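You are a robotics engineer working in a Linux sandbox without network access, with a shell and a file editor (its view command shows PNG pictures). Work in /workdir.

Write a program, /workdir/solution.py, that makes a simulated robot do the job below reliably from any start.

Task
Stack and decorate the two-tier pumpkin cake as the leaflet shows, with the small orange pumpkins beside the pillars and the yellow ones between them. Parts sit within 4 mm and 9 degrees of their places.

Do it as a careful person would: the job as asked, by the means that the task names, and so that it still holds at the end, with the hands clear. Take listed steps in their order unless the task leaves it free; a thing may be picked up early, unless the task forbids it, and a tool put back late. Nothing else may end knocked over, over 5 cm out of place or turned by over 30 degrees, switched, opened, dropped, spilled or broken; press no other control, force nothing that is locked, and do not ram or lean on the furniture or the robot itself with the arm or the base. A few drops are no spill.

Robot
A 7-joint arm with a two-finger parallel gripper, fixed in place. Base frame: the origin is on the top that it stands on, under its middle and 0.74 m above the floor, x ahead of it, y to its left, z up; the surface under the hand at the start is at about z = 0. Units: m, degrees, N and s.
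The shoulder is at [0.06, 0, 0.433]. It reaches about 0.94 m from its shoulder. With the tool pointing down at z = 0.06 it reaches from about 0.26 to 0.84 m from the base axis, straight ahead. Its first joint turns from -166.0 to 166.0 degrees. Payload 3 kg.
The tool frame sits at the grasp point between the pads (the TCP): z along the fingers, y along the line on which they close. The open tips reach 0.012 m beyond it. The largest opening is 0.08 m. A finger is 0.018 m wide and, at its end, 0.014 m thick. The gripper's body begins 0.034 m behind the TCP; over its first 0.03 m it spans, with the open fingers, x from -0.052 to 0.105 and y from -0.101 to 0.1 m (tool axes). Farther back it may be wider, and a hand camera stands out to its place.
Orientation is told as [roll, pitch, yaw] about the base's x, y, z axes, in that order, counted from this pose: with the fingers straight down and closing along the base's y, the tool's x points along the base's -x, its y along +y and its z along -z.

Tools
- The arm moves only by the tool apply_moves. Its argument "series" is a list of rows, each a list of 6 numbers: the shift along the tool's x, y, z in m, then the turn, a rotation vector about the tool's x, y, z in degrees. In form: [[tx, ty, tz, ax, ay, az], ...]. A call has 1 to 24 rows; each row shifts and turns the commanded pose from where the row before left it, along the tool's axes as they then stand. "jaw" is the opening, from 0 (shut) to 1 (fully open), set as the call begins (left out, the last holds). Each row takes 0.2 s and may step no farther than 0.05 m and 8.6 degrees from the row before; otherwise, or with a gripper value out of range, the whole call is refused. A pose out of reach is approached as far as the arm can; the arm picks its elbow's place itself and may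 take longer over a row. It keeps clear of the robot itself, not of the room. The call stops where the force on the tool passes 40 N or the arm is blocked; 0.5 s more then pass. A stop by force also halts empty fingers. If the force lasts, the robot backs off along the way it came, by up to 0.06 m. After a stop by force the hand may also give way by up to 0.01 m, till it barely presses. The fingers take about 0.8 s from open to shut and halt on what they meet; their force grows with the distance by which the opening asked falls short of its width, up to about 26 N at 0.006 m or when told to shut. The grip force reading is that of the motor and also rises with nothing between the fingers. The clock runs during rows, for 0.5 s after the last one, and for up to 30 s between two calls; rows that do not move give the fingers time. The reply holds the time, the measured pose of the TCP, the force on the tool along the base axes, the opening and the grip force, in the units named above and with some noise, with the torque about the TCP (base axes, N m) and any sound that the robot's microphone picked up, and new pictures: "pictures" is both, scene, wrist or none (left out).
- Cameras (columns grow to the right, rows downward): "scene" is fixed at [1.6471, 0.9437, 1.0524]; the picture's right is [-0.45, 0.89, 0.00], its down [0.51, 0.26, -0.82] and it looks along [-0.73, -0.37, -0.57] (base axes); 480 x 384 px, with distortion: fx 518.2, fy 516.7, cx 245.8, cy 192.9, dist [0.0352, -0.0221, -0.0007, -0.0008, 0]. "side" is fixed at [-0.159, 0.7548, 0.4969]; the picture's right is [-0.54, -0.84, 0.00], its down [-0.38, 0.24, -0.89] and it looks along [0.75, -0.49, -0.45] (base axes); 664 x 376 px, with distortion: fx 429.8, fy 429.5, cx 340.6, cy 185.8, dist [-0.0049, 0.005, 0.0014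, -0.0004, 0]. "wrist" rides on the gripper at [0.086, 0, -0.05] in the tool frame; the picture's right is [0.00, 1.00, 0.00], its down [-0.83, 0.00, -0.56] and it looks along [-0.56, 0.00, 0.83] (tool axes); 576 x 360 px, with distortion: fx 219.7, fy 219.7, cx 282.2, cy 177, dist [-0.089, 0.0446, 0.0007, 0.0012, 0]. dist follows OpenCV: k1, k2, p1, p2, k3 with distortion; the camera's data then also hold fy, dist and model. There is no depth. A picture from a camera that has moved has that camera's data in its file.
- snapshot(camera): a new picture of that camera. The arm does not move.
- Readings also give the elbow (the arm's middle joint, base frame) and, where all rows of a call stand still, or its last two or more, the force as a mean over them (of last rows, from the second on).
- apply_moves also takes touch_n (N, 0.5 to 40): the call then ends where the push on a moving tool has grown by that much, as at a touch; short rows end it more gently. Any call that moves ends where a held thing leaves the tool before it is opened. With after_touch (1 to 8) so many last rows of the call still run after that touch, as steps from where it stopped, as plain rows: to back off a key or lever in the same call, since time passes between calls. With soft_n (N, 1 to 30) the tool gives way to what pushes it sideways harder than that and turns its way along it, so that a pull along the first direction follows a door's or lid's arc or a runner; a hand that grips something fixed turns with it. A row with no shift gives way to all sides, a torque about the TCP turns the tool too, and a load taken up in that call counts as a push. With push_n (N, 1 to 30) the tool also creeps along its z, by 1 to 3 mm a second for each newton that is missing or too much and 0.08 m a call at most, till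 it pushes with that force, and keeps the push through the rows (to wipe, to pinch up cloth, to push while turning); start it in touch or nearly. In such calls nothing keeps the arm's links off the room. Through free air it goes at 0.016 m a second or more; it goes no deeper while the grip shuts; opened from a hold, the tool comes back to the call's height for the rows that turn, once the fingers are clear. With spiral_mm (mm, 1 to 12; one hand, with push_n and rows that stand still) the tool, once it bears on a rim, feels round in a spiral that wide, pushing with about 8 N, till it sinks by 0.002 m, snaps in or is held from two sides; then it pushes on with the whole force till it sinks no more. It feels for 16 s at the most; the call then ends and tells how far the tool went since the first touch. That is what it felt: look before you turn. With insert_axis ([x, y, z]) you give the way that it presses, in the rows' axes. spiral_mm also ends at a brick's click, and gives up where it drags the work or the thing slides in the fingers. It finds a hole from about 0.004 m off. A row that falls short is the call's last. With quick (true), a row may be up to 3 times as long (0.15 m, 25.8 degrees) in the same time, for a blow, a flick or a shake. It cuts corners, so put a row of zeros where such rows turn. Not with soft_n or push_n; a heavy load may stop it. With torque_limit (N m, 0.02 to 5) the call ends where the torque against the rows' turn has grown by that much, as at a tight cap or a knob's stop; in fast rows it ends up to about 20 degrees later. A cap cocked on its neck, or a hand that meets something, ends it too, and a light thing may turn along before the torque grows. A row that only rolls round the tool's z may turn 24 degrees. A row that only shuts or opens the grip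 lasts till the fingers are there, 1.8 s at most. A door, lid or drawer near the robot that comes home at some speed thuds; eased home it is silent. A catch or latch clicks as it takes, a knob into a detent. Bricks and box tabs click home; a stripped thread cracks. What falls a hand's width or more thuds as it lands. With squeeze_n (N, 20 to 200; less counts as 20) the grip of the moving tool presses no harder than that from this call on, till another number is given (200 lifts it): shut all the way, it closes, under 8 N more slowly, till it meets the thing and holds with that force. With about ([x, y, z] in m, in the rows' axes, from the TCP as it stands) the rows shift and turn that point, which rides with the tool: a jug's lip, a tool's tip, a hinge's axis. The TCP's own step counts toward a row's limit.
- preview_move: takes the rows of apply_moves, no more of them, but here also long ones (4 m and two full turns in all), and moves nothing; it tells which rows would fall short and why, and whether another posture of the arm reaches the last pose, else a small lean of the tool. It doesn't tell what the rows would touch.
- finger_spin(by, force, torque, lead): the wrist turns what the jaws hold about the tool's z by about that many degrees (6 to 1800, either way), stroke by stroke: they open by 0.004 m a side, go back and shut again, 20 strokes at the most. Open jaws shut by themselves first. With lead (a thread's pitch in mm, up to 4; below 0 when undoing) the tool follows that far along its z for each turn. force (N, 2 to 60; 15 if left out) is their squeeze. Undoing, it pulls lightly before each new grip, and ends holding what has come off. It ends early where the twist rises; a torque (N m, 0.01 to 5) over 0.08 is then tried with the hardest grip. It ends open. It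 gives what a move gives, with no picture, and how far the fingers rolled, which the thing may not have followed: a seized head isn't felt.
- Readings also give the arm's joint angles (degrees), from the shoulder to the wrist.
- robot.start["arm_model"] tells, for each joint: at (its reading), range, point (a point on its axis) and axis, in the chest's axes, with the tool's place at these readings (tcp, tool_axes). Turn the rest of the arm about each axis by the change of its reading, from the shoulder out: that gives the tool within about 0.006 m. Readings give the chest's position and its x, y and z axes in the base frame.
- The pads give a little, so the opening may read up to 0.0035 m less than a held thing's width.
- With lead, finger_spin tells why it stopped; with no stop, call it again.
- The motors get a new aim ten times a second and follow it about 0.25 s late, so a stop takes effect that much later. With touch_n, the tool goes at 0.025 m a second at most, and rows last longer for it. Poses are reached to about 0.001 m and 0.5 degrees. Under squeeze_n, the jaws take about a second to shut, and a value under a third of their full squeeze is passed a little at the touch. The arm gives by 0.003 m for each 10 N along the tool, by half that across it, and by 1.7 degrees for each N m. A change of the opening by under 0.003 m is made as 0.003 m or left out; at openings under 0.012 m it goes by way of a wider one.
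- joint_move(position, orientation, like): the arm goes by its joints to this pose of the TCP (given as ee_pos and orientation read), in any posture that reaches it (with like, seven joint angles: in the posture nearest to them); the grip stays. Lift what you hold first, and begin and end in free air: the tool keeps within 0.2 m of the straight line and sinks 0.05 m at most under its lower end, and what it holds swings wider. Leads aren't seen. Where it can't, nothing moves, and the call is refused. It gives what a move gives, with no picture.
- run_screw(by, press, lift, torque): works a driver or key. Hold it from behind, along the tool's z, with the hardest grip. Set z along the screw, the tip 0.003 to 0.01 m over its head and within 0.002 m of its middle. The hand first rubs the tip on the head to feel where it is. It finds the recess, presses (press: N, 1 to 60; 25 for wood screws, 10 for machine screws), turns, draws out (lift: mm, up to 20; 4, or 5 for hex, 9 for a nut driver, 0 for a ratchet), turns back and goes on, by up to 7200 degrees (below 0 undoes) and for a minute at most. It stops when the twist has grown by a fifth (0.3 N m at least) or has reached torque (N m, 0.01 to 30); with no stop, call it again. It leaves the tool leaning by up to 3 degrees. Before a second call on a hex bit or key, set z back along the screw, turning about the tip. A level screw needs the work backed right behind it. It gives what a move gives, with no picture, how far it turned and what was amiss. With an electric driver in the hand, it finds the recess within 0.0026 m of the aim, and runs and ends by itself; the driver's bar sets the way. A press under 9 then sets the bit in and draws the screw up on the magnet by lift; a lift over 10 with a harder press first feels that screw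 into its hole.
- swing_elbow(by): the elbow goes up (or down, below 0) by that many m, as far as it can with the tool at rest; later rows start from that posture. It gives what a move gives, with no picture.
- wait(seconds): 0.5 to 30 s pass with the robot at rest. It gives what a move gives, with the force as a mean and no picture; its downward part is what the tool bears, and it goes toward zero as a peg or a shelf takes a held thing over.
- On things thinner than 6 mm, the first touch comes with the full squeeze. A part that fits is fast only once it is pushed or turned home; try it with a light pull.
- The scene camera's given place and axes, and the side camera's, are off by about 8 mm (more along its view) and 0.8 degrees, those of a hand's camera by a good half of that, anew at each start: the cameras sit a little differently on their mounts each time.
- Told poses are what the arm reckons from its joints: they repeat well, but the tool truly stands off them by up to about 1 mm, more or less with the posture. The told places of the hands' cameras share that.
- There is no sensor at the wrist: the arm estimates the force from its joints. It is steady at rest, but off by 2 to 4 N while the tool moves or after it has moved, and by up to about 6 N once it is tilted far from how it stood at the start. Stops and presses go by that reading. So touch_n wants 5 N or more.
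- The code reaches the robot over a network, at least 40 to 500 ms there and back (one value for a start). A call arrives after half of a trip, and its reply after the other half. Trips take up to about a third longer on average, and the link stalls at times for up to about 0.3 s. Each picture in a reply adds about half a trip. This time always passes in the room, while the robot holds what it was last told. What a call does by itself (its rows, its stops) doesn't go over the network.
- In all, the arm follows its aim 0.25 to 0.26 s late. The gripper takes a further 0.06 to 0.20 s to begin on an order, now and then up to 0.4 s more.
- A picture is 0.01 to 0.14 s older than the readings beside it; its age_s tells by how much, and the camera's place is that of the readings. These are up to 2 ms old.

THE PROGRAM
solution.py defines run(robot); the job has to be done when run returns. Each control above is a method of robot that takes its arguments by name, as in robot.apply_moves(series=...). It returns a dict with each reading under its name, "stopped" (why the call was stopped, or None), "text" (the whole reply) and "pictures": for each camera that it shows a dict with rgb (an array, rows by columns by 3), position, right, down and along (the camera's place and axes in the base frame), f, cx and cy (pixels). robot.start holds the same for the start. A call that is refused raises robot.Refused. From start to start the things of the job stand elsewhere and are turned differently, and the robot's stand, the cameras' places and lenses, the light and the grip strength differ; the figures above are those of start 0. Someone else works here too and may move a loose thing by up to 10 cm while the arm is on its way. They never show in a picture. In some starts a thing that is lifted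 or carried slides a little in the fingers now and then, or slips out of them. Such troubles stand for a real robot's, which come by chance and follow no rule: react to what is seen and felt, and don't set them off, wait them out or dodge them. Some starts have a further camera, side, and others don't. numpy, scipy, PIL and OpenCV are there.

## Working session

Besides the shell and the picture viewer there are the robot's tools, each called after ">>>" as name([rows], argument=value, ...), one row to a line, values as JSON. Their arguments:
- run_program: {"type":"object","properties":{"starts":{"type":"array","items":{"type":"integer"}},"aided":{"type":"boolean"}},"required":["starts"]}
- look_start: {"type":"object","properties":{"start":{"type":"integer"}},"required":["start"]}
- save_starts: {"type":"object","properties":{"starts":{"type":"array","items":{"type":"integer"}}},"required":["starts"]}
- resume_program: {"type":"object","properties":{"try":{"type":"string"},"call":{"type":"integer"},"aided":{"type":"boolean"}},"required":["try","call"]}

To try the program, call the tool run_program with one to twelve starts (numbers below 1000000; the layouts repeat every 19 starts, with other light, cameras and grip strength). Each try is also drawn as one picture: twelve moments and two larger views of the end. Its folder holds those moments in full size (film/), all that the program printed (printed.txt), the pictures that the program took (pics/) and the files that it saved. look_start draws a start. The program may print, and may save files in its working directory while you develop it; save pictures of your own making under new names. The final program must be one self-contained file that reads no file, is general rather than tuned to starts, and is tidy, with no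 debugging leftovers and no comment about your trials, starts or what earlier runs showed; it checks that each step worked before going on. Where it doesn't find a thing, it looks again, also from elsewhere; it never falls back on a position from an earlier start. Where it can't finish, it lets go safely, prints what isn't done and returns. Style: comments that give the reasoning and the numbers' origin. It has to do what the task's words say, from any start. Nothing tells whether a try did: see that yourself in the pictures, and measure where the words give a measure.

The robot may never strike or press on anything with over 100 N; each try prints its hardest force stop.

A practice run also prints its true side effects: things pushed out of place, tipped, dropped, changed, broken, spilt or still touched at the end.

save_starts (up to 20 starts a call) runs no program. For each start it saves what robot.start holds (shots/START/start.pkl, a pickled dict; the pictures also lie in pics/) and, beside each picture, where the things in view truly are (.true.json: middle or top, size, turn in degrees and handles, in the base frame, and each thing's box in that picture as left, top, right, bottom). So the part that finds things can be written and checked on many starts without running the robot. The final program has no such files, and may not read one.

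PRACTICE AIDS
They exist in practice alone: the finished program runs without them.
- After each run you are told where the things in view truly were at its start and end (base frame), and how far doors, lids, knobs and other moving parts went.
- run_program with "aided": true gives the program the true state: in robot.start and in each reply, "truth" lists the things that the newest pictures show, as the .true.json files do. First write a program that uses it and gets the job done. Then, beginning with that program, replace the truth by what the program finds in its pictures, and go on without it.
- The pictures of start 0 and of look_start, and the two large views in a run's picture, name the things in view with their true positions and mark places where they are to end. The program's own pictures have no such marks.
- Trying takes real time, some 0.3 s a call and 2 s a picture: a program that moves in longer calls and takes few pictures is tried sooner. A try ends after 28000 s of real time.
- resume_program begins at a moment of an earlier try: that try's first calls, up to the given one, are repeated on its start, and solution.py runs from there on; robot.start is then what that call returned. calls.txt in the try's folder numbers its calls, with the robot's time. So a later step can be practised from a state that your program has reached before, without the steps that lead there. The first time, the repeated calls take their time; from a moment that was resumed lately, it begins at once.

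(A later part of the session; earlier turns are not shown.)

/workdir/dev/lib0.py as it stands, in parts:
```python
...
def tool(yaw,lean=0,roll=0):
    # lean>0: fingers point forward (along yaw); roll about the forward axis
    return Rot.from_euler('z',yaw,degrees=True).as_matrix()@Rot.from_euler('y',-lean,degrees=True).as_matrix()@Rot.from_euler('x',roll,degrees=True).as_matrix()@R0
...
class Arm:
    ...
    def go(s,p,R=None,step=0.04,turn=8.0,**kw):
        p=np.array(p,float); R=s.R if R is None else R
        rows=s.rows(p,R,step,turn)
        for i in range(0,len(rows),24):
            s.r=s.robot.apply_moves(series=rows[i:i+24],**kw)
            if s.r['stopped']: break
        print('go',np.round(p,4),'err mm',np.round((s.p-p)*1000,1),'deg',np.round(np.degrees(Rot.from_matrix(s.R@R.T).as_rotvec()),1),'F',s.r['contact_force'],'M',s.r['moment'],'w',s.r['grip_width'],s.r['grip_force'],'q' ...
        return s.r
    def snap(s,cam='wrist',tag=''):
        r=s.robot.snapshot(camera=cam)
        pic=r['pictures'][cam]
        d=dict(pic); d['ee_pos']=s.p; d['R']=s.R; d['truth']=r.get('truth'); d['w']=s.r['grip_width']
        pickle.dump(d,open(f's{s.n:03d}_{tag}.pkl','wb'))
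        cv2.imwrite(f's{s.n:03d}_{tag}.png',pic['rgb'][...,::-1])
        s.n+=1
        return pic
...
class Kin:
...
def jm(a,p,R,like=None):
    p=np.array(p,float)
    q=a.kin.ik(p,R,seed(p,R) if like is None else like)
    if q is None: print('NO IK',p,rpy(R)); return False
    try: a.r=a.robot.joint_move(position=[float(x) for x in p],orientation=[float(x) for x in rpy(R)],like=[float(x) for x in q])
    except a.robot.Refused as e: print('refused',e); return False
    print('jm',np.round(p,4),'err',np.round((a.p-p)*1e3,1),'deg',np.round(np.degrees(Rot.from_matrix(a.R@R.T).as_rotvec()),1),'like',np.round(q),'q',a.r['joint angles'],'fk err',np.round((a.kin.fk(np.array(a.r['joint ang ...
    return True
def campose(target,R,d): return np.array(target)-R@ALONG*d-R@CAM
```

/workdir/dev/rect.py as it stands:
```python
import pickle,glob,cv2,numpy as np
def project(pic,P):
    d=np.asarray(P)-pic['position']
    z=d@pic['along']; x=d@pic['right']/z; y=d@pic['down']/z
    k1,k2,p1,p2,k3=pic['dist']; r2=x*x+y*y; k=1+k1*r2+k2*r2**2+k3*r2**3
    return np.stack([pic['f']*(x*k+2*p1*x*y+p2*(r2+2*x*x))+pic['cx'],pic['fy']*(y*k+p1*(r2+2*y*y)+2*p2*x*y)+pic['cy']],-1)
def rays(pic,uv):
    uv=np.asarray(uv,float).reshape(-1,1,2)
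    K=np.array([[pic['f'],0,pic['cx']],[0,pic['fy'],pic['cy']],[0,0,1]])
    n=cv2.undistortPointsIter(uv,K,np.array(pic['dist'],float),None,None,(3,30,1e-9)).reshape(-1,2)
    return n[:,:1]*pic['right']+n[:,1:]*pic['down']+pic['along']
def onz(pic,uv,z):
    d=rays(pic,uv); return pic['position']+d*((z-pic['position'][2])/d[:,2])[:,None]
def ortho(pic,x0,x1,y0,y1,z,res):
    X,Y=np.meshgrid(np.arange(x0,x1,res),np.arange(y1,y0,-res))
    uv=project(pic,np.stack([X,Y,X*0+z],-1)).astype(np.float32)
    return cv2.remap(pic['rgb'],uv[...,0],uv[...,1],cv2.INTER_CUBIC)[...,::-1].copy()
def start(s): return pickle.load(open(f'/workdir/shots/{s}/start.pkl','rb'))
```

>>> run_program(starts=[17], aided=true)

```text
start 17: the program ran to its end; ended at 32 s after 31 calls; force stops 0; side effects: none; picture: runs/004_start17/film.png
truly, at the start (base frame, m): cake pillar middle [0.708, 0.326, 0.07], turned -165.0 degrees; cake pillar middle [0.771, 0.343, 0.07], turned -165.0 degrees; cake pillar middle [0.833, 0.36, 0.07], turned -165.0 degrees; small sugar pumpkin middle [0.266, 0.336, 0.036], turned 179.0 degrees; small sugar pumpkin middle [0.201, 0.338, 0.036], turned 179.0 degrees; small sugar pumpkin middle [0.2, 0.273, 0.036], turned 179.0 degrees; small sugar pumpkin middle [0.265, 0.271, 0.036], turned 179.0 degrees; small sugar pumpkin middle [0.136, 0.339, 0.036], turned 179.0 degrees; small sugar pumpkin middle [0.135, 0.274, 0.036], turned 179.0 degrees; small cake tier middle [0.81, 0.198, 0.073], turned -165.0 degrees; large sugar pumpkin middle [0.238, 0.177, 0.041], turned 179.0 degrees; cinnamon stick middle [0.153, 0.179, 0.032], turned 179.0 degrees; cake leaflet middle [0.417, -0.075, 0.133], turned -175.0 degrees; large cake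 tier middle [0.465, 0.205, 0.039], turned -180.0 degrees
truly, at the end (base frame, m): cake pillar middle [0.708, 0.326, 0.07], turned -165.0 degrees; cake pillar middle [0.771, 0.343, 0.07], turned -165.0 degrees; cake pillar middle [0.833, 0.36, 0.07], turned -165.0 degrees; small sugar pumpkin middle [0.266, 0.336, 0.036], turned 179.0 degrees; small sugar pumpkin middle [0.201, 0.338, 0.036], turned 179.0 degrees; small sugar pumpkin middle [0.2, 0.273, 0.036], turned 179.0 degrees; small sugar pumpkin middle [0.265, 0.271, 0.036], turned 179.0 degrees; small sugar pumpkin middle [0.136, 0.339, 0.036], turned 179.0 degrees; small sugar pumpkin middle [0.135, 0.274, 0.036], turned 179.0 degrees; small cake tier middle [0.81, 0.198, 0.073], turned -165.0 degrees; large sugar pumpkin middle [0.238, 0.177, 0.041], turned 179.0 degrees; cinnamon stick middle [0.153, 0.179, 0.032], turned 179.0 degrees; tier board middle [0.801, 0.232, 0.026], turned -165.0 degrees; large cake tier middle [0.465, 0.205, 0.039], turned -180.0 degrees; cake leaflet middle [0.417, -0.075, 0.133], turned -175.0 degrees
, 141.3, -10.3, 34.7, -24.0] fk err [-0.1 -0.5 -0.2] F [1.1, -1.1, 0.0] t 5.6 None
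jm [0.4681 0.1996 0.1961] err [-0.5 -0.1  0.1] deg [ 0.2 -0.1 -0.1] like [ 31.  12.  -4. 145. -23.  24. -72.] q [29.0, 11.5, -2.5, 145.6, -23.5, 24.0, -71.8] fk err [-0.4  0.1 -0.1] F [-0.5, -0.5, -0.6] t 7.9 None
jm [0.3 0.3 0.3] err [ 0.1 -0.1  0.5] deg [-0.3 -0.1  0.1] like [  51.  -15.   -0.  158.   -0.   38. -129.] q [50.7, -15.4, 0.8, 157.5, 0.0, 38.2, -128.6] fk err [-1.  -0.1 -0.8] F [0.9, -0.9, 0.2] t 10.3 None
jm [0.25 0.29 0.2 ] err [ 0.1 -0.2  0. ] deg [ 0.1 -0.1  0.1] like [  57.   -2.   -0.  166.    0.   16. -158.] q [56.8, -2.1, -0.1, 165.7, -0.2, 16.4, -158.2] fk err [-0.2 -0.1 -0.4] F [1.5, -0.7, -0.6] t 12.2 None
go [0.23 0.29 0.15] err mm [-0.4  0.6 -0.3] deg [-0.2  0.  -0.2] F [0.8, -0.8, 0.7] M [0.03, 0.16, 0.07] w 0.08 0.1 q [59.6, 9.2, 0.0, 165.5, -0.9, 5.5, -139.3] t 13.5 None
go [0.22 0.33 0.15] err mm [ 0.  -0.3  0.7] deg [0.1 0.2 0.4] F [0.8, -0.5, 0.0] M [0.08, 0.18, 0.08] w 0.08 0.1 q [52.6, 11.6, 8.6, 160.4, -10.8, 8.2, -173.6] t 15.6 None
go [0.24 0.33 0.13] err mm [-0.7 -0.3  0.3] deg [ 0.2 -0.2 -0.6] F [1.2, -0.5, -0.3] M [0.04, 0.04, 0.01] w 0.08 0.0 q [46.4, 21.4, 11.9, 142.5, 2.3, 40.6, -168.1] t 17.5 None
go [0.3  0.33 0.3 ] err mm [1.4 0.5 0.6] deg [0.1 0.3 0.1] F [1.9, -0.7, 0.6] M [0.05, 0.25, -0.09] w 0.08 0.1 q [42.8, -11.3, 11.4, 153.0, 4.0, 38.2, -149.2] t 19.9 None
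jm [0.7  0.16 0.3 ] err [0.1 0.8 0.3] deg [ 0.  -0.1 -0.3] like [  9.  21.   6. 123.   8.   6. -14.] q [9.2, 20.9, 5.7, 123.3, 8.5, 6.0, -14.0] fk err [ 0.1  0.  -0.3] F [0.1, 0.9, 0.8] t 23.9 None
go [0.725 0.165 0.16 ] err mm [-0.6 -1.   0.2] deg [-0.1 -0.   0.4] F [-0.2, 1.0, 0.8] M [-0.08, 0.29, -0.1] w 0.08 0.0 q [-1.9, 48.3, 17.2, 116.5, 3.8, -27.7, -20.0] t 25.4 None
go [0.725 0.165 0.07 ] err mm [-0.2 -0.1 -0.5] deg [ 0.1  0.  -0. ] F [0.5, 1.6, -0.1] M [-0.05, 0.28, -0.26] w 0.08 0.1 q [-0.6, 62.7, 15.7, 106.9, 1.5, -32.3, -20.3] t 26.6 None
go [0.735 0.17  0.066] err mm [0.  0.6 0.3] deg [ 0.1  0.  -0. ] F [-0.4, 1.5, -0.4] M [0.0, 0.19, -0.21] w 0.08 0.0 q [0.4, 64.0, 15.4, 104.0, 2.0, -30.8, -20.3] t 28.2 None
go [0.75  0.14  0.066] err mm [ 0.5  0.  -0.4] deg [0.  0.1 0.1] F [0.5, 1.5, 0.8] M [-0.23, 0.27, -0.04] w 0.08 0.0 q [-30.4, 74.9, 37.5, 98.1, -37.9, -9.3, -31.6] t 30.1 None
go [0.74 0.13 0.2 ] err mm [-0.3  0.1 -0.4] deg [ 0.1  0.  -0. ] F [0.2, 1.4, 1.4] M [-0.21, 0.13, 0.02] w 0.08 0.1 q [-39.2, 56.9, 45.3, 112.6, -36.2, -4.4, -26.6] t 31.8 None
```

```bash
cd /workdir; ls runs/004_start17/*.png; cat > dev/mont.py <<'EOF'
import cv2,numpy as np,sys
def mont(ims,n,out='/workdir/dev/a.png'):
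    h=max(i.shape[0] for i in ims); w=max(i.shape[1] for i in ims)
    ims=[np.pad(i,((0,h-i.shape[0]),(0,w-i.shape[1]),(0,0))) for i in ims]
    while len(ims)%n: ims.append(ims[0]*0)
    cv2.imwrite(out,np.vstack([np.hstack(ims[i:i+n]) for i in range(0,len(ims),n)]))
def up(i,k): return cv2.resize(i,None,fx=k,fy=k,interpolation=cv2.INTER_CUBIC)
def gam(i,g): return (255*(i/255.)**g).astype(np.uint8)
EOF
cd dev; python3 -c "
from mont import *; import glob
fs=sorted(glob.glob('../runs/004_start17/s0*.png')); I=[cv2.imread(f) for f in fs]
mont([gam(I[k][::-1,::-1],.7) for k in (3,4,5,6,7)]+[I[8]],3)
mont([up(gam(I[k][::-1,::-1][20:180,160:420],.55),3.2) for k in (10,13,14)]+[up(I[11][20:220,100:360],2.5)],2,'b.png')
"
```

```text
runs/004_start17/film.png
runs/004_start17/s000_cake.png
runs/004_start17/s001_cake.png
runs/004_start17/s002_cake.png
runs/004_start17/s003_deco.png
runs/004_start17/s004_deco.png
runs/004_start17/s005_deco.png
runs/004_start17/s006_deco.png
runs/004_start17/s007_deco.png
runs/004_start17/s008_.png
runs/004_start17/s009_.png
runs/004_start17/s010_under.png
runs/004_start17/s011_.png
runs/004_start17/s012_.png
runs/004_start17/s013_under.png
runs/004_start17/s014_under.png
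```

View /workdir/dev/a.png

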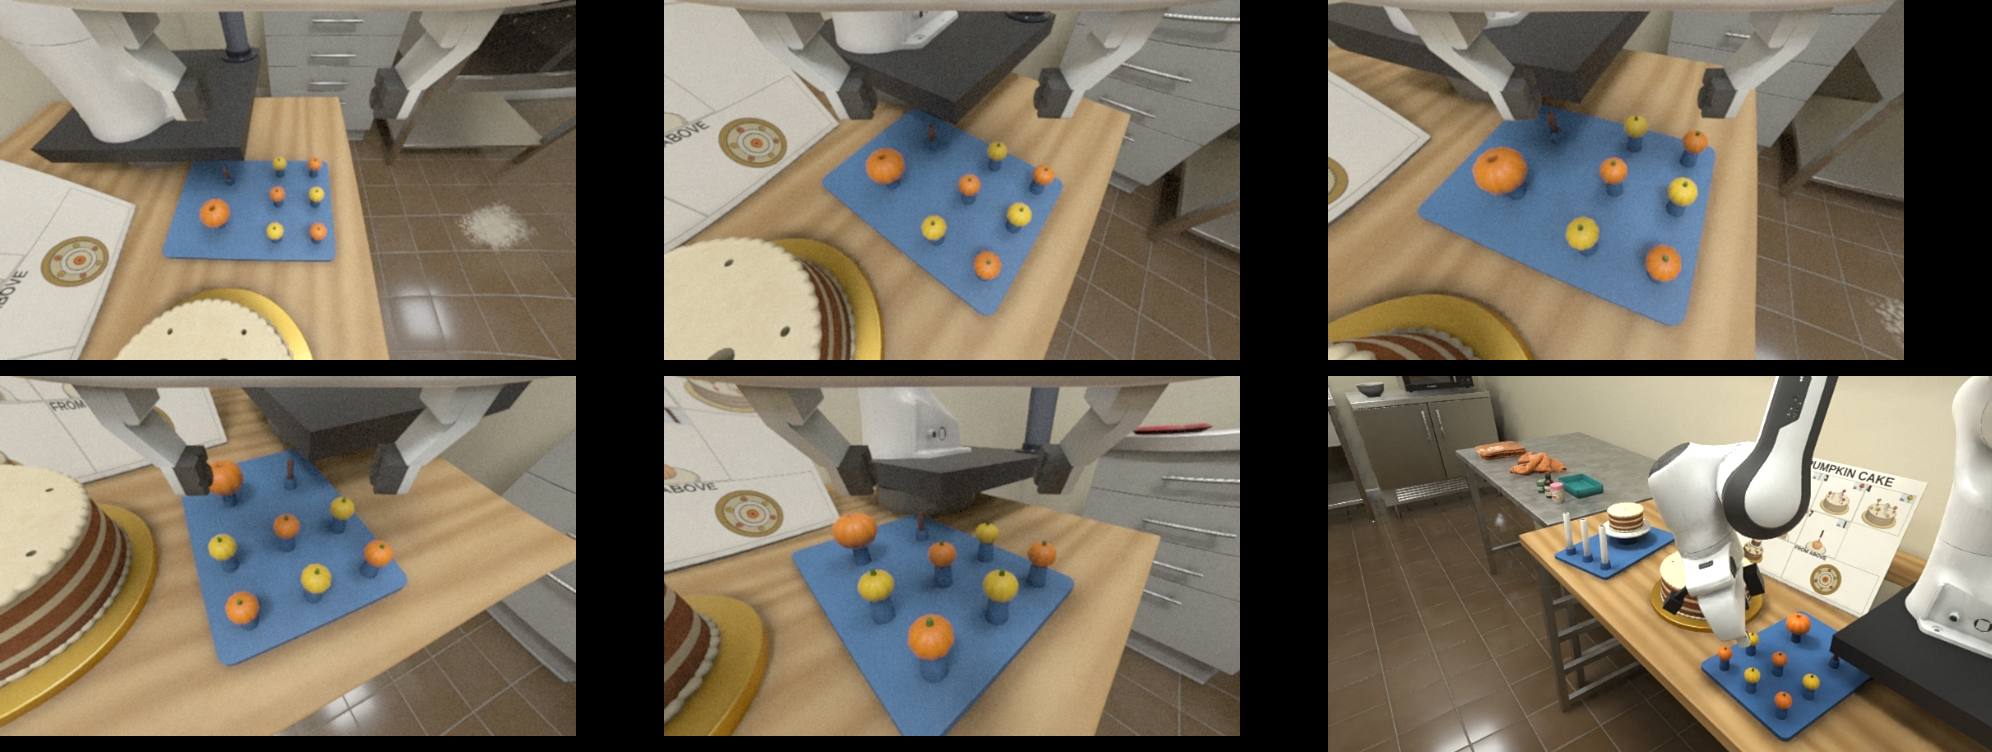

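View /workdir/dev/b.png

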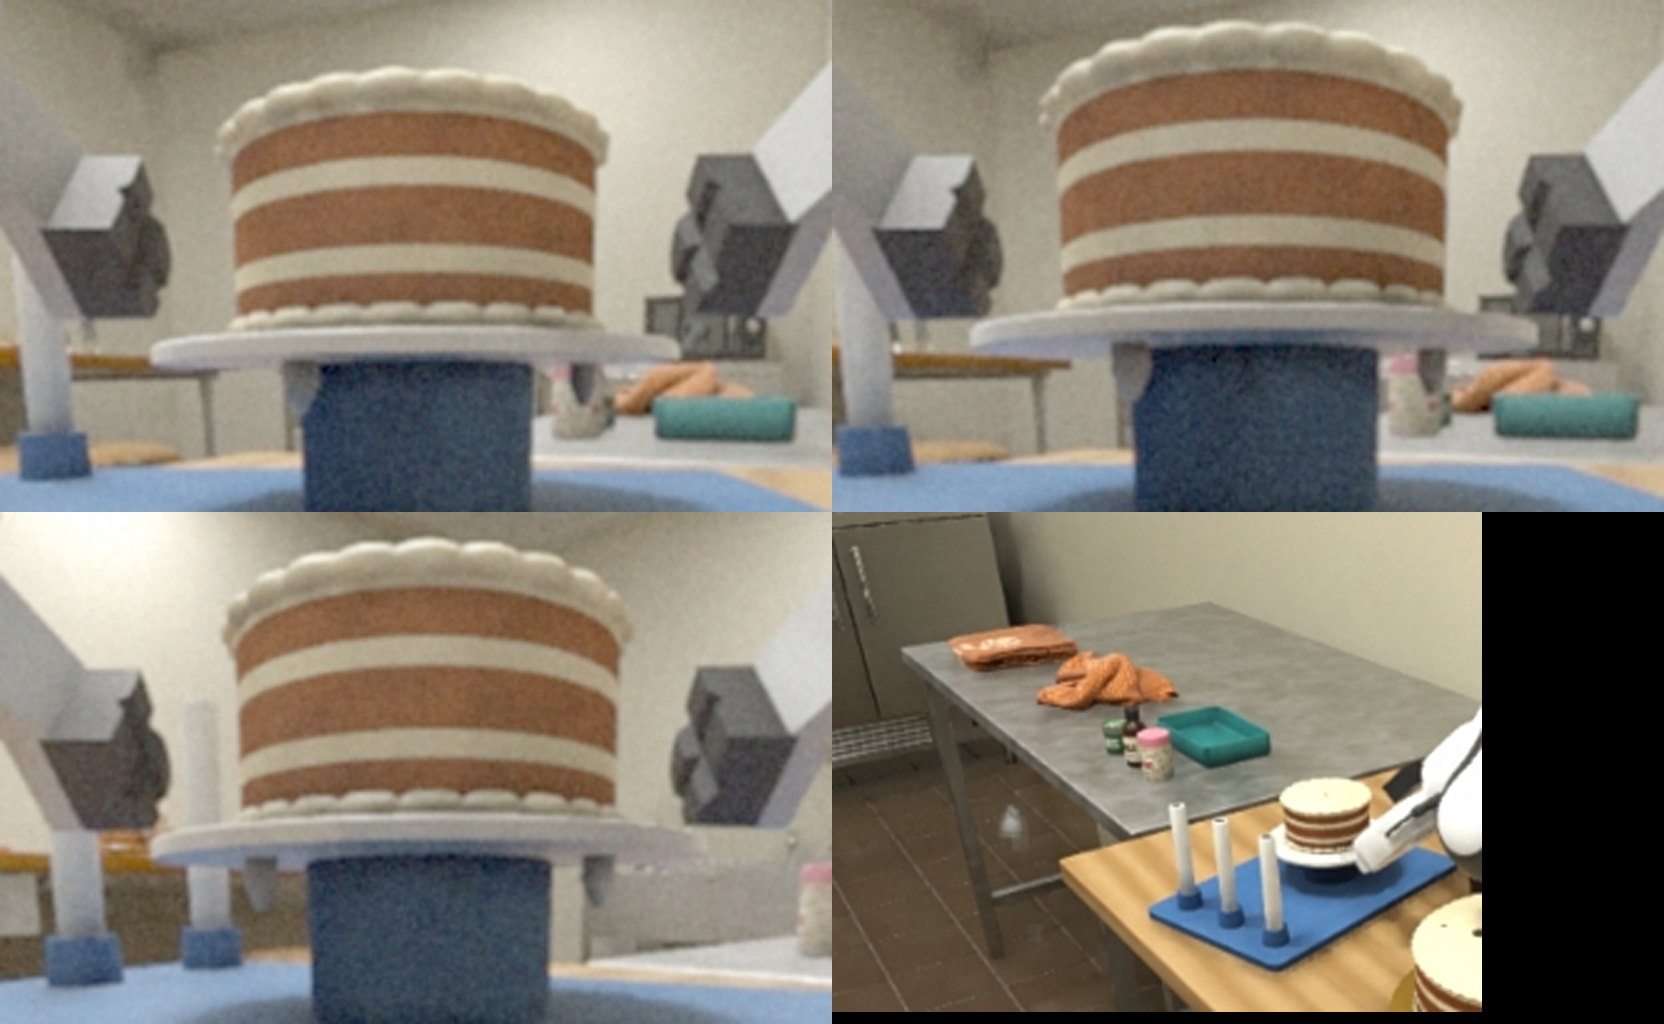

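```bash
cd /workdir/dev; cat >> rect.py <<'EOF'
def tri(obs):
    A=np.zeros((3,3)); b=np.zeros(3)
    for pic,uv in obs:
        d=rays(pic,uv)[0]; d/=np.linalg.norm(d); M=np.eye(3)-np.outer(d,d); A+=M; b+=M@pic['position']
    return np.linalg.solve(A,b)
def L(run,k): return pickle.load(open(glob.glob(f'/workdir/runs/{run:03d}_*/s{k:03d}*.pkl')[0],'rb'))
EOF
python3 -c "
from rect import *; from mont import *
np.set_printoptions(suppress=True,precision=4)
f=lambda u,v:(575-u,359-v)
print('top',tri([(L(4,4),f(282,85)),(L(4,6),f(310,56)),(L(4,7),f(266,94))]))
print('bot',tri([(L(4,4),f(289,116)),(L(4,6),f(309,81)),(L(4,7),f(266,115))]))
print('big',tri([(L(4,4),f(221,165)),(L(4,5),f(172,170)),(L(4,7),f(190,154))]))
ims=[]
for k in (3,4,5,6):
    im=gam(ortho(L(4,k),-0.1,0.3,-0.1,0.3,0.1,0.001),.6)
    for v in np.arange(-0.1,0.3,0.05):
        j=int(round((v+0.1)/0.001)); cv2.line(im,(j,0),(j,999),(0,255,0) if abs(v)<1e-6 else (0,120,0),1)
        j=int(round((0.3-v)/0.001)); cv2.line(im,(0,j),(999,j),(0,255,0) if abs(v)<1e-6 else (0,120,0),1)
    ims.append(im)
for k in (0,1,2): ims.append(ortho(L(4,k),0.345,0.585,0.085,0.325,0.078,0.0006))
mont(ims,4)
for k in (0,1,2,3,10):
    p=L(4,k); print(p['R'].T@(p['position']-p['ee_pos']),p['R'].T@p['along'],p['R'].T@p['right'],p['f'],p['fy'],p['cx'],p['cy'],p['dist'])
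for s in range(19):
    p=start(s)['pictures']['wrist']; print(p['f'],p['fy'],p['cx'],p['cy'],p['dist'])
"
```

```text
top [0.1371 0.1908 0.0952]
bot [0.1533 0.213  0.0769]
big [0.238  0.177  0.0484]
[ 0.0858 -0.0003 -0.0503] [-0.5621  0.0015  0.8271] [ 0.0013  1.     -0.0009] 219.7 219.7 282.2 177.0 [-0.089   0.0446  0.0007  0.0012  0.    ]
[ 0.0866 -0.0006 -0.0502] [-0.5626  0.0007  0.8267] [-0.0001  1.     -0.001 ] 219.7 219.7 282.2 177.0 [-0.089   0.0446  0.0007  0.0012  0.    ]
[ 0.0873  0.     -0.0499] [-0.5631  0.0007  0.8264] [ 0.0003  1.     -0.0007] 219.7 219.7 282.2 177.0 [-0.089   0.0446  0.0007  0.0012  0.    ]
[ 0.0863  0.0009 -0.0498] [-0.5638 -0.0009  0.8259] [-0.0002  1.      0.0009] 219.7 219.7 282.2 177.0 [-0.089   0.0446  0.0007  0.0012  0.    ]
[ 0.0867 -0.0006 -0.0498] [-0.5624  0.0007  0.8269] [ 0.0001  1.     -0.0006] 219.7 219.7 282.2 177.0 [-0.089   0.0446  0.0007  0.0012  0.    ]
219.7 219.7 282.2 177.0 [-0.089   0.0446  0.0007  0.0012  0.    ]
219.7 219.7 282.2 177.0 [-0.089   0.0446  0.0007  0.0012  0.    ]
219.7 219.7 282.2 177.0 [-0.089   0.0446  0.0007  0.0012  0.    ]
219.7 219.7 282.2 177.0 [-0.089   0.0446  0.0007  0.0012  0.    ]
219.7 219.7 282.2 177.0 [-0.089   0.0446  0.0007  0.0012  0.    ]
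219.7 219.7 282.2 177.0 [-0.089   0.0446  0.0007  0.0012  0.    ]
219.7 219.7 282.2 177.0 [-0.089   0.0446  0.0007  0.0012  0.    ]
219.7 219.7 282.2 177.0 [-0.089   0.0446  0.0007  0.0012  0.    ]
219.7 219.7 282.2 177.0 [-0.089   0.0446  0.0007  0.0012  0.    ]
219.7 219.7 282.2 177.0 [-0.089   0.0446  0.0007  0.0012  0.    ]
219.7 219.7 282.2 177.0 [-0.089   0.0446  0.0007  0.0012  0.    ]
219.7 219.7 282.2 177.0 [-0.089   0.0446  0.0007  0.0012  0.    ]
219.7 219.7 282.2 177.0 [-0.089   0.0446  0.0007  0.0012  0.    ]
219.7 219.7 282.2 177.0 [-0.089   0.0446  0.0007  0.0012  0.    ]
219.7 219.7 282.2 177.0 [-0.089   0.0446  0.0007  0.0012  0.    ]
219.7 219.7 282.2 177.0 [-0.089   0.0446  0.0007  0.0012  0.    ]
219.7 219.7 282.2 177.0 [-0.089   0.0446  0.0007  0.0012  0.    ]
219.7 219.7 282.2 177.0 [-0.089   0.0446  0.0007  0.0012  0.    ]
219.7 219.7 282.2 177.0 [-0.089   0.0446  0.0007  0.0012  0.    ]
```

View /workdir/dev/a.png

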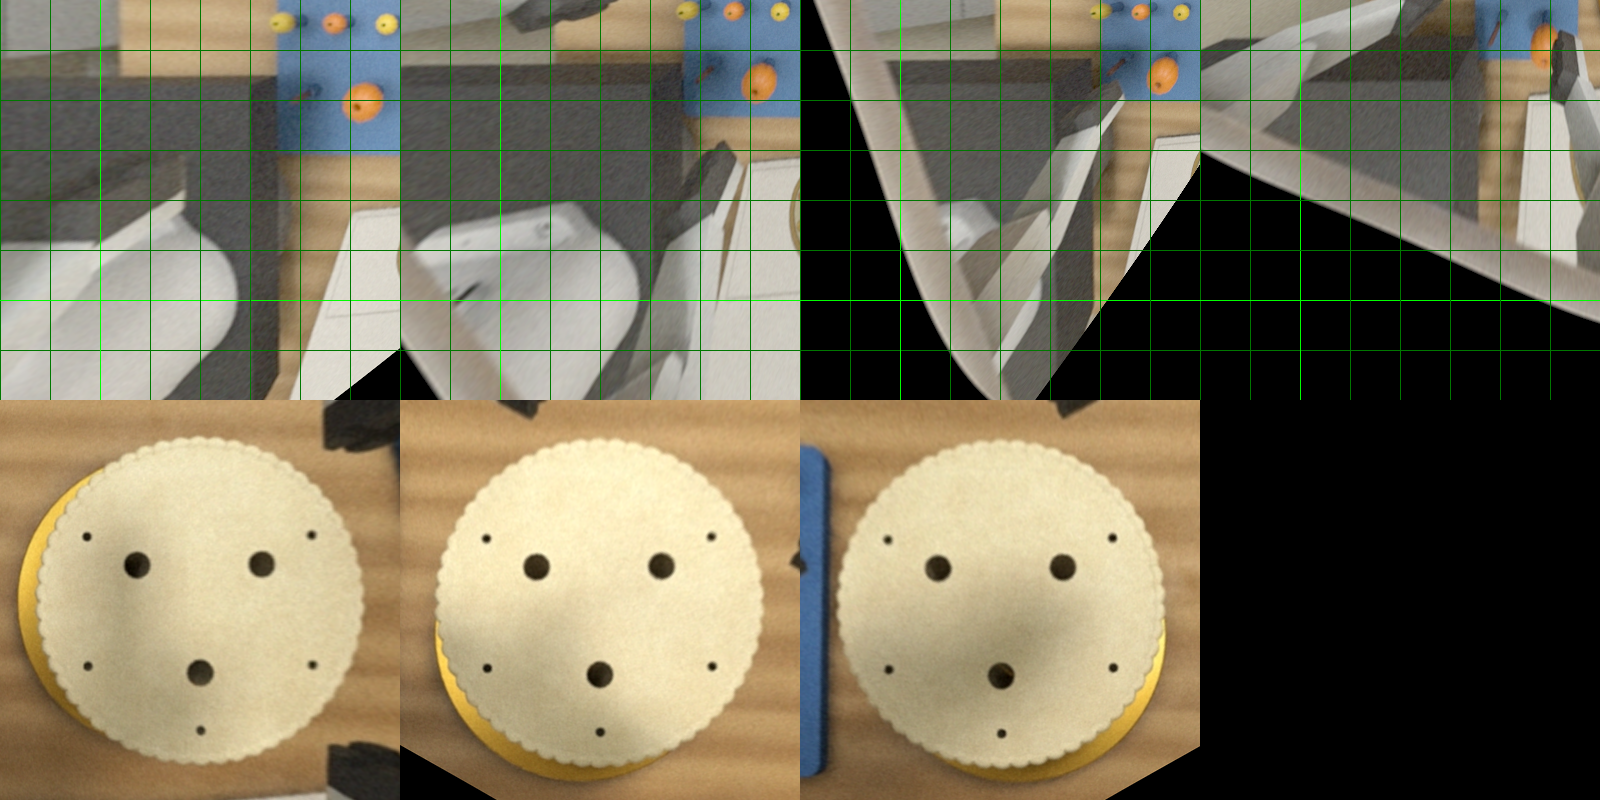

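```bash
cd /workdir; python3 - <<'EOF'
s=open('dev/lib0.py').read()
s=s.replace("""        pic=r['pictures'][cam]
""","""        pic=r['pictures'][cam]; s.r=r
""")
s=s.replace("""'q',s.r['joint angles'],'t',s.r['clock'],s.r['stopped'])
        return s.r""","""'q',np.round(s.r['joint angles']).astype(int),'t',s.r['clock'],s.r['stopped'],[l for l in s.r['text'].split('\\n') if ':' not in l or 'sound' in l])
        return s.r""")
s+='''
def jaw(a,w,n=4,**kw):
    a.r=a.robot.apply_moves(series=[[0]*6]*n,jaw=w/0.08,**kw)
    print('jaw',w,'->',a.r['grip_width'],a.r['grip_force'],a.r['ee_pos'],a.r['orientation'],'F',a.r['contact_force'],a.r['moment'],a.r['clock'])
def tr(a,name):
    for c in ('scene','side'):
        r=a.robot.snapshot(camera=c); t=[(t['centre'],t['yaw'],t['tilt'],t['foot_top_z']) for t in r['truth'] if name in t['name']]
        if t: print('TRUTH',name,t); return t
def az(d): return np.array([np.cos(np.radians(d)),np.sin(np.radians(d)),0])
Z=np.array([0,0,1.])
'''
open('dev/lib0.py','w').write(s)
EOF
cat dev/lib0.py > solution.py; cat >> solution.py <<'EOF'
def run(robot):
    a=Arm(robot); a.kin=Kin(robot.start)
    C=np.array([0.465,0.255,0])
    a.go(a.p+[0,0,0.08])
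    jm(a,[0.45,0.25,0.36],tool(30))
    r=robot.wait(seconds=0.5); a.r=r; print(r['text'])
    for d in (0.0003,0.0003,0.0003,-0.0003,-0.0003,0.001,-0.001,0,0):
        p=a.p; a.r=robot.apply_moves(series=[[d,0,0,0,0,0]]); print('small',d,np.round(a.R.T@(a.p-p)*1e3,2),a.r['contact_force'])
    for yaw,lean,d in ((-30,0,0.15),(30,-20,0.2),(90,15,0.15),(150,0,0.2),(210,0,0.15),(30,15,0.15)): 
        jm(a,campose(C+0.078*Z,tool(yaw,lean),d)+0.02*Z,tool(yaw,lean)); a.r=robot.wait(seconds=0.5); a.snap(tag='cake')
    P=[(0.684,0.355),(0.749,0.358),(0.814,0.362)]
    for p,h in zip(P,(30,-90,150)):
        R=tool(25,25); g=np.array([*p,0.118])
        jm(a,g+[-0.01,0,0.08],R); a.snap(tag='pil')
        a.go(g-0.035*R[:,2],R,jaw=0.5); a.go(g-0.035*R[:,2],R); a.snap(tag='pil')
        a.go(g,R,step=0.01); a.go(g,R); a.snap(tag='pil')
        jaw(a,0); a.snap(tag='pil')
        a.go(g+0.03*Z,R,step=0.005)
        a.go(g+0.12*Z,R,step=0.02); a.snap(tag='held')
        t=C+0.0438*az(h)+0.118*Z
        jm(a,t+0.11*Z,R); a.go(t+0.072*Z,R,step=0.02); a.go(t+0.072*Z,R); a.snap(tag='over')
        for dz in (0.066,0.063,0.060,0.055,0.04,0.02,0.005,0.0):
            r=a.go(t+dz*Z,R,step=0.005,touch_n=6)
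            if r['stopped']: a.snap(tag='stop'); break
        jaw(a,0.035); a.go(a.p+0.08*Z); tr(a,'pillar')
EOF
```

```text
(no output)
```

>>> run_program(starts=[0], aided=true)

```text
start 0: the program crashed; ended at 17 s after 15 calls; force stops 0; side effects: none; picture: runs/005_start0/film.png
truly, at the start (base frame, m): cake pillar middle [0.684, 0.355, 0.07], turned -177.0 degrees; cake pillar middle [0.749, 0.358, 0.07], turned -177.0 degrees; cake pillar middle [0.814, 0.362, 0.07], turned -177.0 degrees; small sugar pumpkin middle [0.262, 0.37, 0.036], turned -178.0 degrees; small sugar pumpkin middle [0.198, 0.368, 0.036], turned -178.0 degrees; small sugar pumpkin middle [0.2, 0.303, 0.036], turned -178.0 degrees; small sugar pumpkin middle [0.265, 0.305, 0.036], turned -178.0 degrees; small sugar pumpkin middle [0.133, 0.365, 0.036], turned -178.0 degrees; small sugar pumpkin middle [0.135, 0.3, 0.036], turned -178.0 degrees; small cake tier middle [0.757, 0.209, 0.073], turned -177.0 degrees; large sugar pumpkin middle [0.244, 0.21, 0.041], turned -178.0 degrees; cinnamon stick middle [0.159, 0.206, 0.032], turned -178.0 degrees; cake leaflet middle [0.465, -0.025, 0.133], turned 180.0 degrees; large cake tier middle [0.465, 0.255, 0.039], turned -180.0 degrees
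truly, at the end (base frame, m): cake pillar middle [0.684, 0.355, 0.07], turned -177.0 degrees; cake pillar middle [0.749, 0.358, 0.07], turned -177.0 degrees; cake pillar middle [0.814, 0.362, 0.07], turned -177.0 degrees; small sugar pumpkin middle [0.262, 0.37, 0.036], turned -178.0 degrees; small sugar pumpkin middle [0.198, 0.368, 0.036], turned -178.0 degrees; small sugar pumpkin middle [0.2, 0.303, 0.036], turned -178.0 degrees; small sugar pumpkin middle [0.265, 0.305, 0.036], turned -178.0 degrees; small sugar pumpkin middle [0.133, 0.365, 0.036], turned -178.0 degrees; small sugar pumpkin middle [0.135, 0.3, 0.036], turned -178.0 degrees; small cake tier middle [0.757, 0.209, 0.073], turned -177.0 degrees; large sugar pumpkin middle [0.244, 0.21, 0.041], turned -178.0 degrees; cinnamon stick middle [0.159, 0.206, 0.032], turned -178.0 degrees; large cake tier middle [0.465, 0.255, 0.039], turned -180.0 degrees; cake leaflet middle [0.465, -0.025, 0.133], turned 180.0 degrees; decoration board middle [0.202, 0.258, 0.017], turned -178.0 degrees; tier board middle [0.755, 0.243, 0.026], turned -177.0 degrees
go [ 0.5078 -0.0248  0.3707] err mm [-0.2  0.2  0.5] deg [0. 0. 0.] F [0.3, -0.4, 1.0] M [-0.02, -0.01, -0.17] w 0.0799 0.0 q [-36 -15  33 142  10  51 -11] t 1.3 None []
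jm [0.45 0.25 0.36] err [0.  0.4 0.3] deg [-0.1 -0.  -0.2] like [ 33.  -9.   0. 140.  -0.  49.   3.] q [32.6, -9.0, 0.2, 140.1, 0.0, 48.8, 3.0] fk err [-0.1  0.8  0.7] F [0.9, -0.3, 1.7] t 4.2 None
clock: 5.3
ee_pos: [0.4501, 0.2502, 0.3597]
orientation: [0.0, 0.0, 29.7]
contact_force: [0.9, 0.1, 1.7]
mean force: [1.07, 0.04, 1.59]
moment: [0.09, 0.13, -0.17]
grip_width: 0.0799
grip_force: 0.1
joint angles: [32.5, -8.9, 0.2, 140.2, 0.0, 48.7, 2.9]
elbow: [0.0869, 0.018, 0.7578]
chest position: [-0.0001, -0.0001, 0.433]
chest axes: [[1.0, 0.0, 0.0], [0.0, 1.0, 0.0], [0.0, 0.0, 1.0]]
small 0.0003 [0. 0. 0.] [1.1, 0.1, 1.6]
small 0.0003 [ 0.99 -0.12 -0.1 ] [1.1, 0.3, 1.7]
small 0.0003 [ 0.05 -0.09  0.1 ] [1.1, 0.4, 1.8]
small -0.0003 [0. 0. 0.] [1.1, 0.4, 1.8]
small -0.0003 [0. 0. 0.] [1.0, 0.2, 1.8]
small 0.001 [0. 0. 0.] [1.1, 0.3, 1.8]
small -0.001 [0. 0. 0.] [1.1, 0.4, 1.9]
small 0 [0. 0. 0.] [1.2, 0.3, 1.7]
small 0 [0. 0. 0.] [1.2, 0.4, 1.9]
jm [0.4663 0.2542 0.1719] err [ 0.4 -0.  -0.3] deg [ 0.1 -0.   0. ] like [ 32.  18.  -0. 141.   0.  21.  62.] q [34.0, 18.1, -1.7, 140.9, 1.7, 20.8, 60.7] fk err [-0.   0.6  0.7] F [1.3, 0.0, 1.5] t 15.6 None
Traceback (most recent call last):
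  File "solution.py", line 102, in run
    jm(a,campose(C+0.078*Z,tool(yaw,lean),d)+0.02*Z,tool(yaw,lean)); a.r=robot.wait(seconds=0.5); a.snap(tag='cake')
                                                                                                  ~~~~~~^^^^^^^^^^^^
  File "solution.py", line 37, in snap
    d=dict(pic); d['ee_pos']=s.p; d['R']=s.R; d['truth']=r.get('truth'); d['w']=s.r['grip_width']
                             ^^^
  File "solution.py", line 14, in p
    def p(s): return np.array(s.r['ee_pos'])
                              ~~~^^^^^^^^^^
KeyError: 'ee_pos'
```

```bash
cd /workdir; python3 - <<'EOF'
s=open('dev/lib0.py').read()
s=s.replace("pic=r['pictures'][cam]; s.r=r","pic=r['pictures'][cam]")
open('dev/lib0.py','w').write(s)
t=open('solution.py').read(); t=t[t.index('def run(robot)'):]
t=t.replace("""    r=robot.wait(seconds=0.5); a.r=r; print(r['text'])
    for d in (0.0003,0.0003,0.0003,-0.0003,-0.0003,0.001,-0.001,0,0):
        p=a.p; a.r=robot.apply_moves(series=[[d,0,0,0,0,0]]); print('small',d,np.round(a.R.T@(a.p-p)*1e3,2),a.r['contact_force'])
""","""    jm(a,[0.465,0.255,0.16],tool(30))
    for ax in (0,1):
        p=a.p; c=np.zeros(6)
        for d in [0.0004]*7+[-0.0004]*10+[0.003,-0.003,0.006,-0.006,0,0]:
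            row=[0]*6; row[ax]=d; c+=row
            a.r=robot.apply_moves(series=[row]); print('small',np.round(c[:2]*1e3,1),np.round(a.R.T@(a.p-p)*1e3,1),a.r['contact_force'],a.r['orientation'])
""")
open('solution.py','w').write(s+t)
EOF
```

```text
(no output)
```

>>> run_program(starts=[0], aided=true)

```text
start 0: the program ran to its end; ended at 166 s after 149 calls; force stops 0; side effects: none; picture: runs/006_start0/film.png
truly, at the start (base frame, m): cake pillar middle [0.684, 0.355, 0.07], turned -177.0 degrees; cake pillar middle [0.749, 0.358, 0.07], turned -177.0 degrees; cake pillar middle [0.814, 0.362, 0.07], turned -177.0 degrees; small sugar pumpkin middle [0.262, 0.37, 0.036], turned -178.0 degrees; small sugar pumpkin middle [0.198, 0.368, 0.036], turned -178.0 degrees; small sugar pumpkin middle [0.2, 0.303, 0.036], turned -178.0 degrees; small sugar pumpkin middle [0.265, 0.305, 0.036], turned -178.0 degrees; small sugar pumpkin middle [0.133, 0.365, 0.036], turned -178.0 degrees; small sugar pumpkin middle [0.135, 0.3, 0.036], turned -178.0 degrees; small cake tier middle [0.757, 0.209, 0.073], turned -177.0 degrees; large sugar pumpkin middle [0.244, 0.21, 0.041], turned -178.0 degrees; cinnamon stick middle [0.159, 0.206, 0.032], turned -178.0 degrees; cake leaflet middle [0.465, -0.025, 0.133], turned 180.0 degrees; large cake tier middle [0.465, 0.255, 0.039], turned -180.0 degrees
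truly, at the end (base frame, m): cake pillar middle [0.504, 0.278, 0.07], turned -177.0 degrees; cake pillar middle [0.464, 0.21, 0.07], turned -177.0 degrees; cake pillar middle [0.426, 0.277, 0.07], turned -175.0 degrees; small sugar pumpkin middle [0.262, 0.37, 0.036], turned -178.0 degrees; small sugar pumpkin middle [0.198, 0.368, 0.036], turned -178.0 degrees; small sugar pumpkin middle [0.2, 0.303, 0.036], turned -178.0 degrees; small sugar pumpkin middle [0.265, 0.305, 0.036], turned -178.0 degrees; small sugar pumpkin middle [0.133, 0.365, 0.036], turned -178.0 degrees; small sugar pumpkin middle [0.135, 0.3, 0.036], turned -178.0 degrees; small cake tier middle [0.757, 0.209, 0.073], turned -177.0 degrees; large sugar pumpkin middle [0.244, 0.21, 0.041], turned -178.0 degrees; cinnamon stick middle [0.159, 0.206, 0.032], turned -178.0 degrees; large cake tier middle [0.465, 0.255, 0.039], turned 180.0 degrees; decoration board middle [0.202, 0.258, 0.017], turned -178.0 degrees; cake leaflet middle [0.465, -0.025, 0.133], turned 180.0 degrees; tier board middle [0.755, 0.243, 0.026], turned -177.0 degrees
04] w 0.0396 0.0 q [26 71  0 60 -1 24  2] t 144.6 None []
jaw 0 -> 0.0148 26.1 [0.8138, 0.3623, 0.1182] [-0.1, -25.0, 24.7] F [2.0, -0.8, 0.7] [0.05, 0.32, 0.03] 146.8
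go [0.814 0.362 0.148] err mm [-0.1 -0.6  0. ] deg [-0.  -0.1  0.2] F [0.6, -1.0, -0.3] M [0.26, 0.14, -0.11] w 0.0148 25.9 q [26 66  0 64 -1 25  1] t 149.0 None []
go [0.814 0.362 0.238] err mm [ 0.2 -0.5 -0.4] deg [-0.1 -0.   0.2] F [0.1, 0.3, 0.4] M [-0.01, 0.15, -0.23] w 0.0148 26.3 q [26 56  0 69 -1 30  1] t 150.7 None []
jm [0.4271 0.2769 0.228 ] err [-0.3 -0.8 -0.1] deg [-0.2  0.1 -0. ] like [ 69.  10. -22. 157.  32. -11. -10.] q [69.6, 9.9, -23.0, 156.9, 31.6, -10.6, -9.6] fk err [0.1 0.1 0.1] F [-0.1, -1.0, 0.0] t 154.3 None
go [0.4271 0.2769 0.19  ] err mm [0.1 1.2 0.5] deg [ 0.3 -0.2 -0. ] F [0.1, -0.7, -0.4] M [0.02, 0.11, 0.07] w 0.0148 26.0 q [ 52  17  -7 156  20 -18   0] t 155.4 None []
go [0.4271 0.2769 0.19  ] err mm [ 0.  -0.7 -0.5] deg [-0.3  0.2 -0.1] F [0.9, -1.1, 0.3] M [0.1, 0.22, 0.02] w 0.0148 25.9 q [ 53  17  -8 156  21 -17  -1] t 156.3 None []
go [0.4271 0.2769 0.184 ] err mm [0.1 0.5 0.3] deg [ 0.  -0.3  0.1] F [0.0, -0.6, 1.0] M [0.11, 0.03, 0.06] w 0.0148 25.9 q [ 51  18  -7 156  20 -19   0] t 157.7 None []
go [0.4271 0.2769 0.181 ] err mm [ 0.   0.3 -0.3] deg [0.2 0.2 0. ] F [0.4, -0.7, 1.3] M [0.23, 0.28, 0.11] w 0.0148 26.4 q [ 50  19  -6 156  19 -19   1] t 158.6 None []
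go [0.4271 0.2769 0.178 ] err mm [-0.2  0.3  0.6] deg [ 0.1  0.3 -0. ] F [-0.5, 0.2, 1.4] M [0.48, 0.41, 0.09] w 0.0148 25.7 q [ 50  19  -6 156  19 -19   1] t 159.5 None []
go [0.4271 0.2769 0.173 ] err mm [-0.7  0.   0.5] deg [ 0.1 -0.1  0. ] F [-1.2, 0.6, 1.2] M [0.35, 0.37, 0.07] w 0.0148 26.0 q [ 49  20  -5 156  18 -21   1] t 160.5 None []
go [0.4271 0.2769 0.158 ] err mm [-0.3  0.2  1.3] deg [ 0.2 -0.1  0. ] F [-1.1, 2.6, 0.0] M [0.25, 0.29, 0.05] w 0.0148 26.1 q [ 47  24  -4 155  17 -23   2] t 162.2 stopped in row 4: the force on the tool changed by as much as was asked; the commanded pose now lies on the row's line, as far along as the tool got []
jaw 0.035 -> 0.0346 0.1 [0.4277, 0.2757, 0.1595] [-0.5, -25.2, 25.2] F [1.1, -0.5, 0.8] [0.15, 0.2, 0.12] 164.2
go [0.4277 0.2757 0.2395] err mm [ 0.4 -0.1  0.7] deg [0.1 0.  0. ] F [0.9, -0.5, 0.2] M [0.15, 0.29, 0.0] w 0.0346 0.0 q [ 83   9 -35 156  40  -8 -17] t 165.8 None []
TRUTH pillar [([0.504, 0.278, 0.07], -177.0, 0, [0.012, 0.127]), ([0.464, 0.21, 0.07], -177.0, 0, [0.012, 0.127]), ([0.426, 0.277, 0.07], -175.0, 0, [0.012, 0.127])]
```

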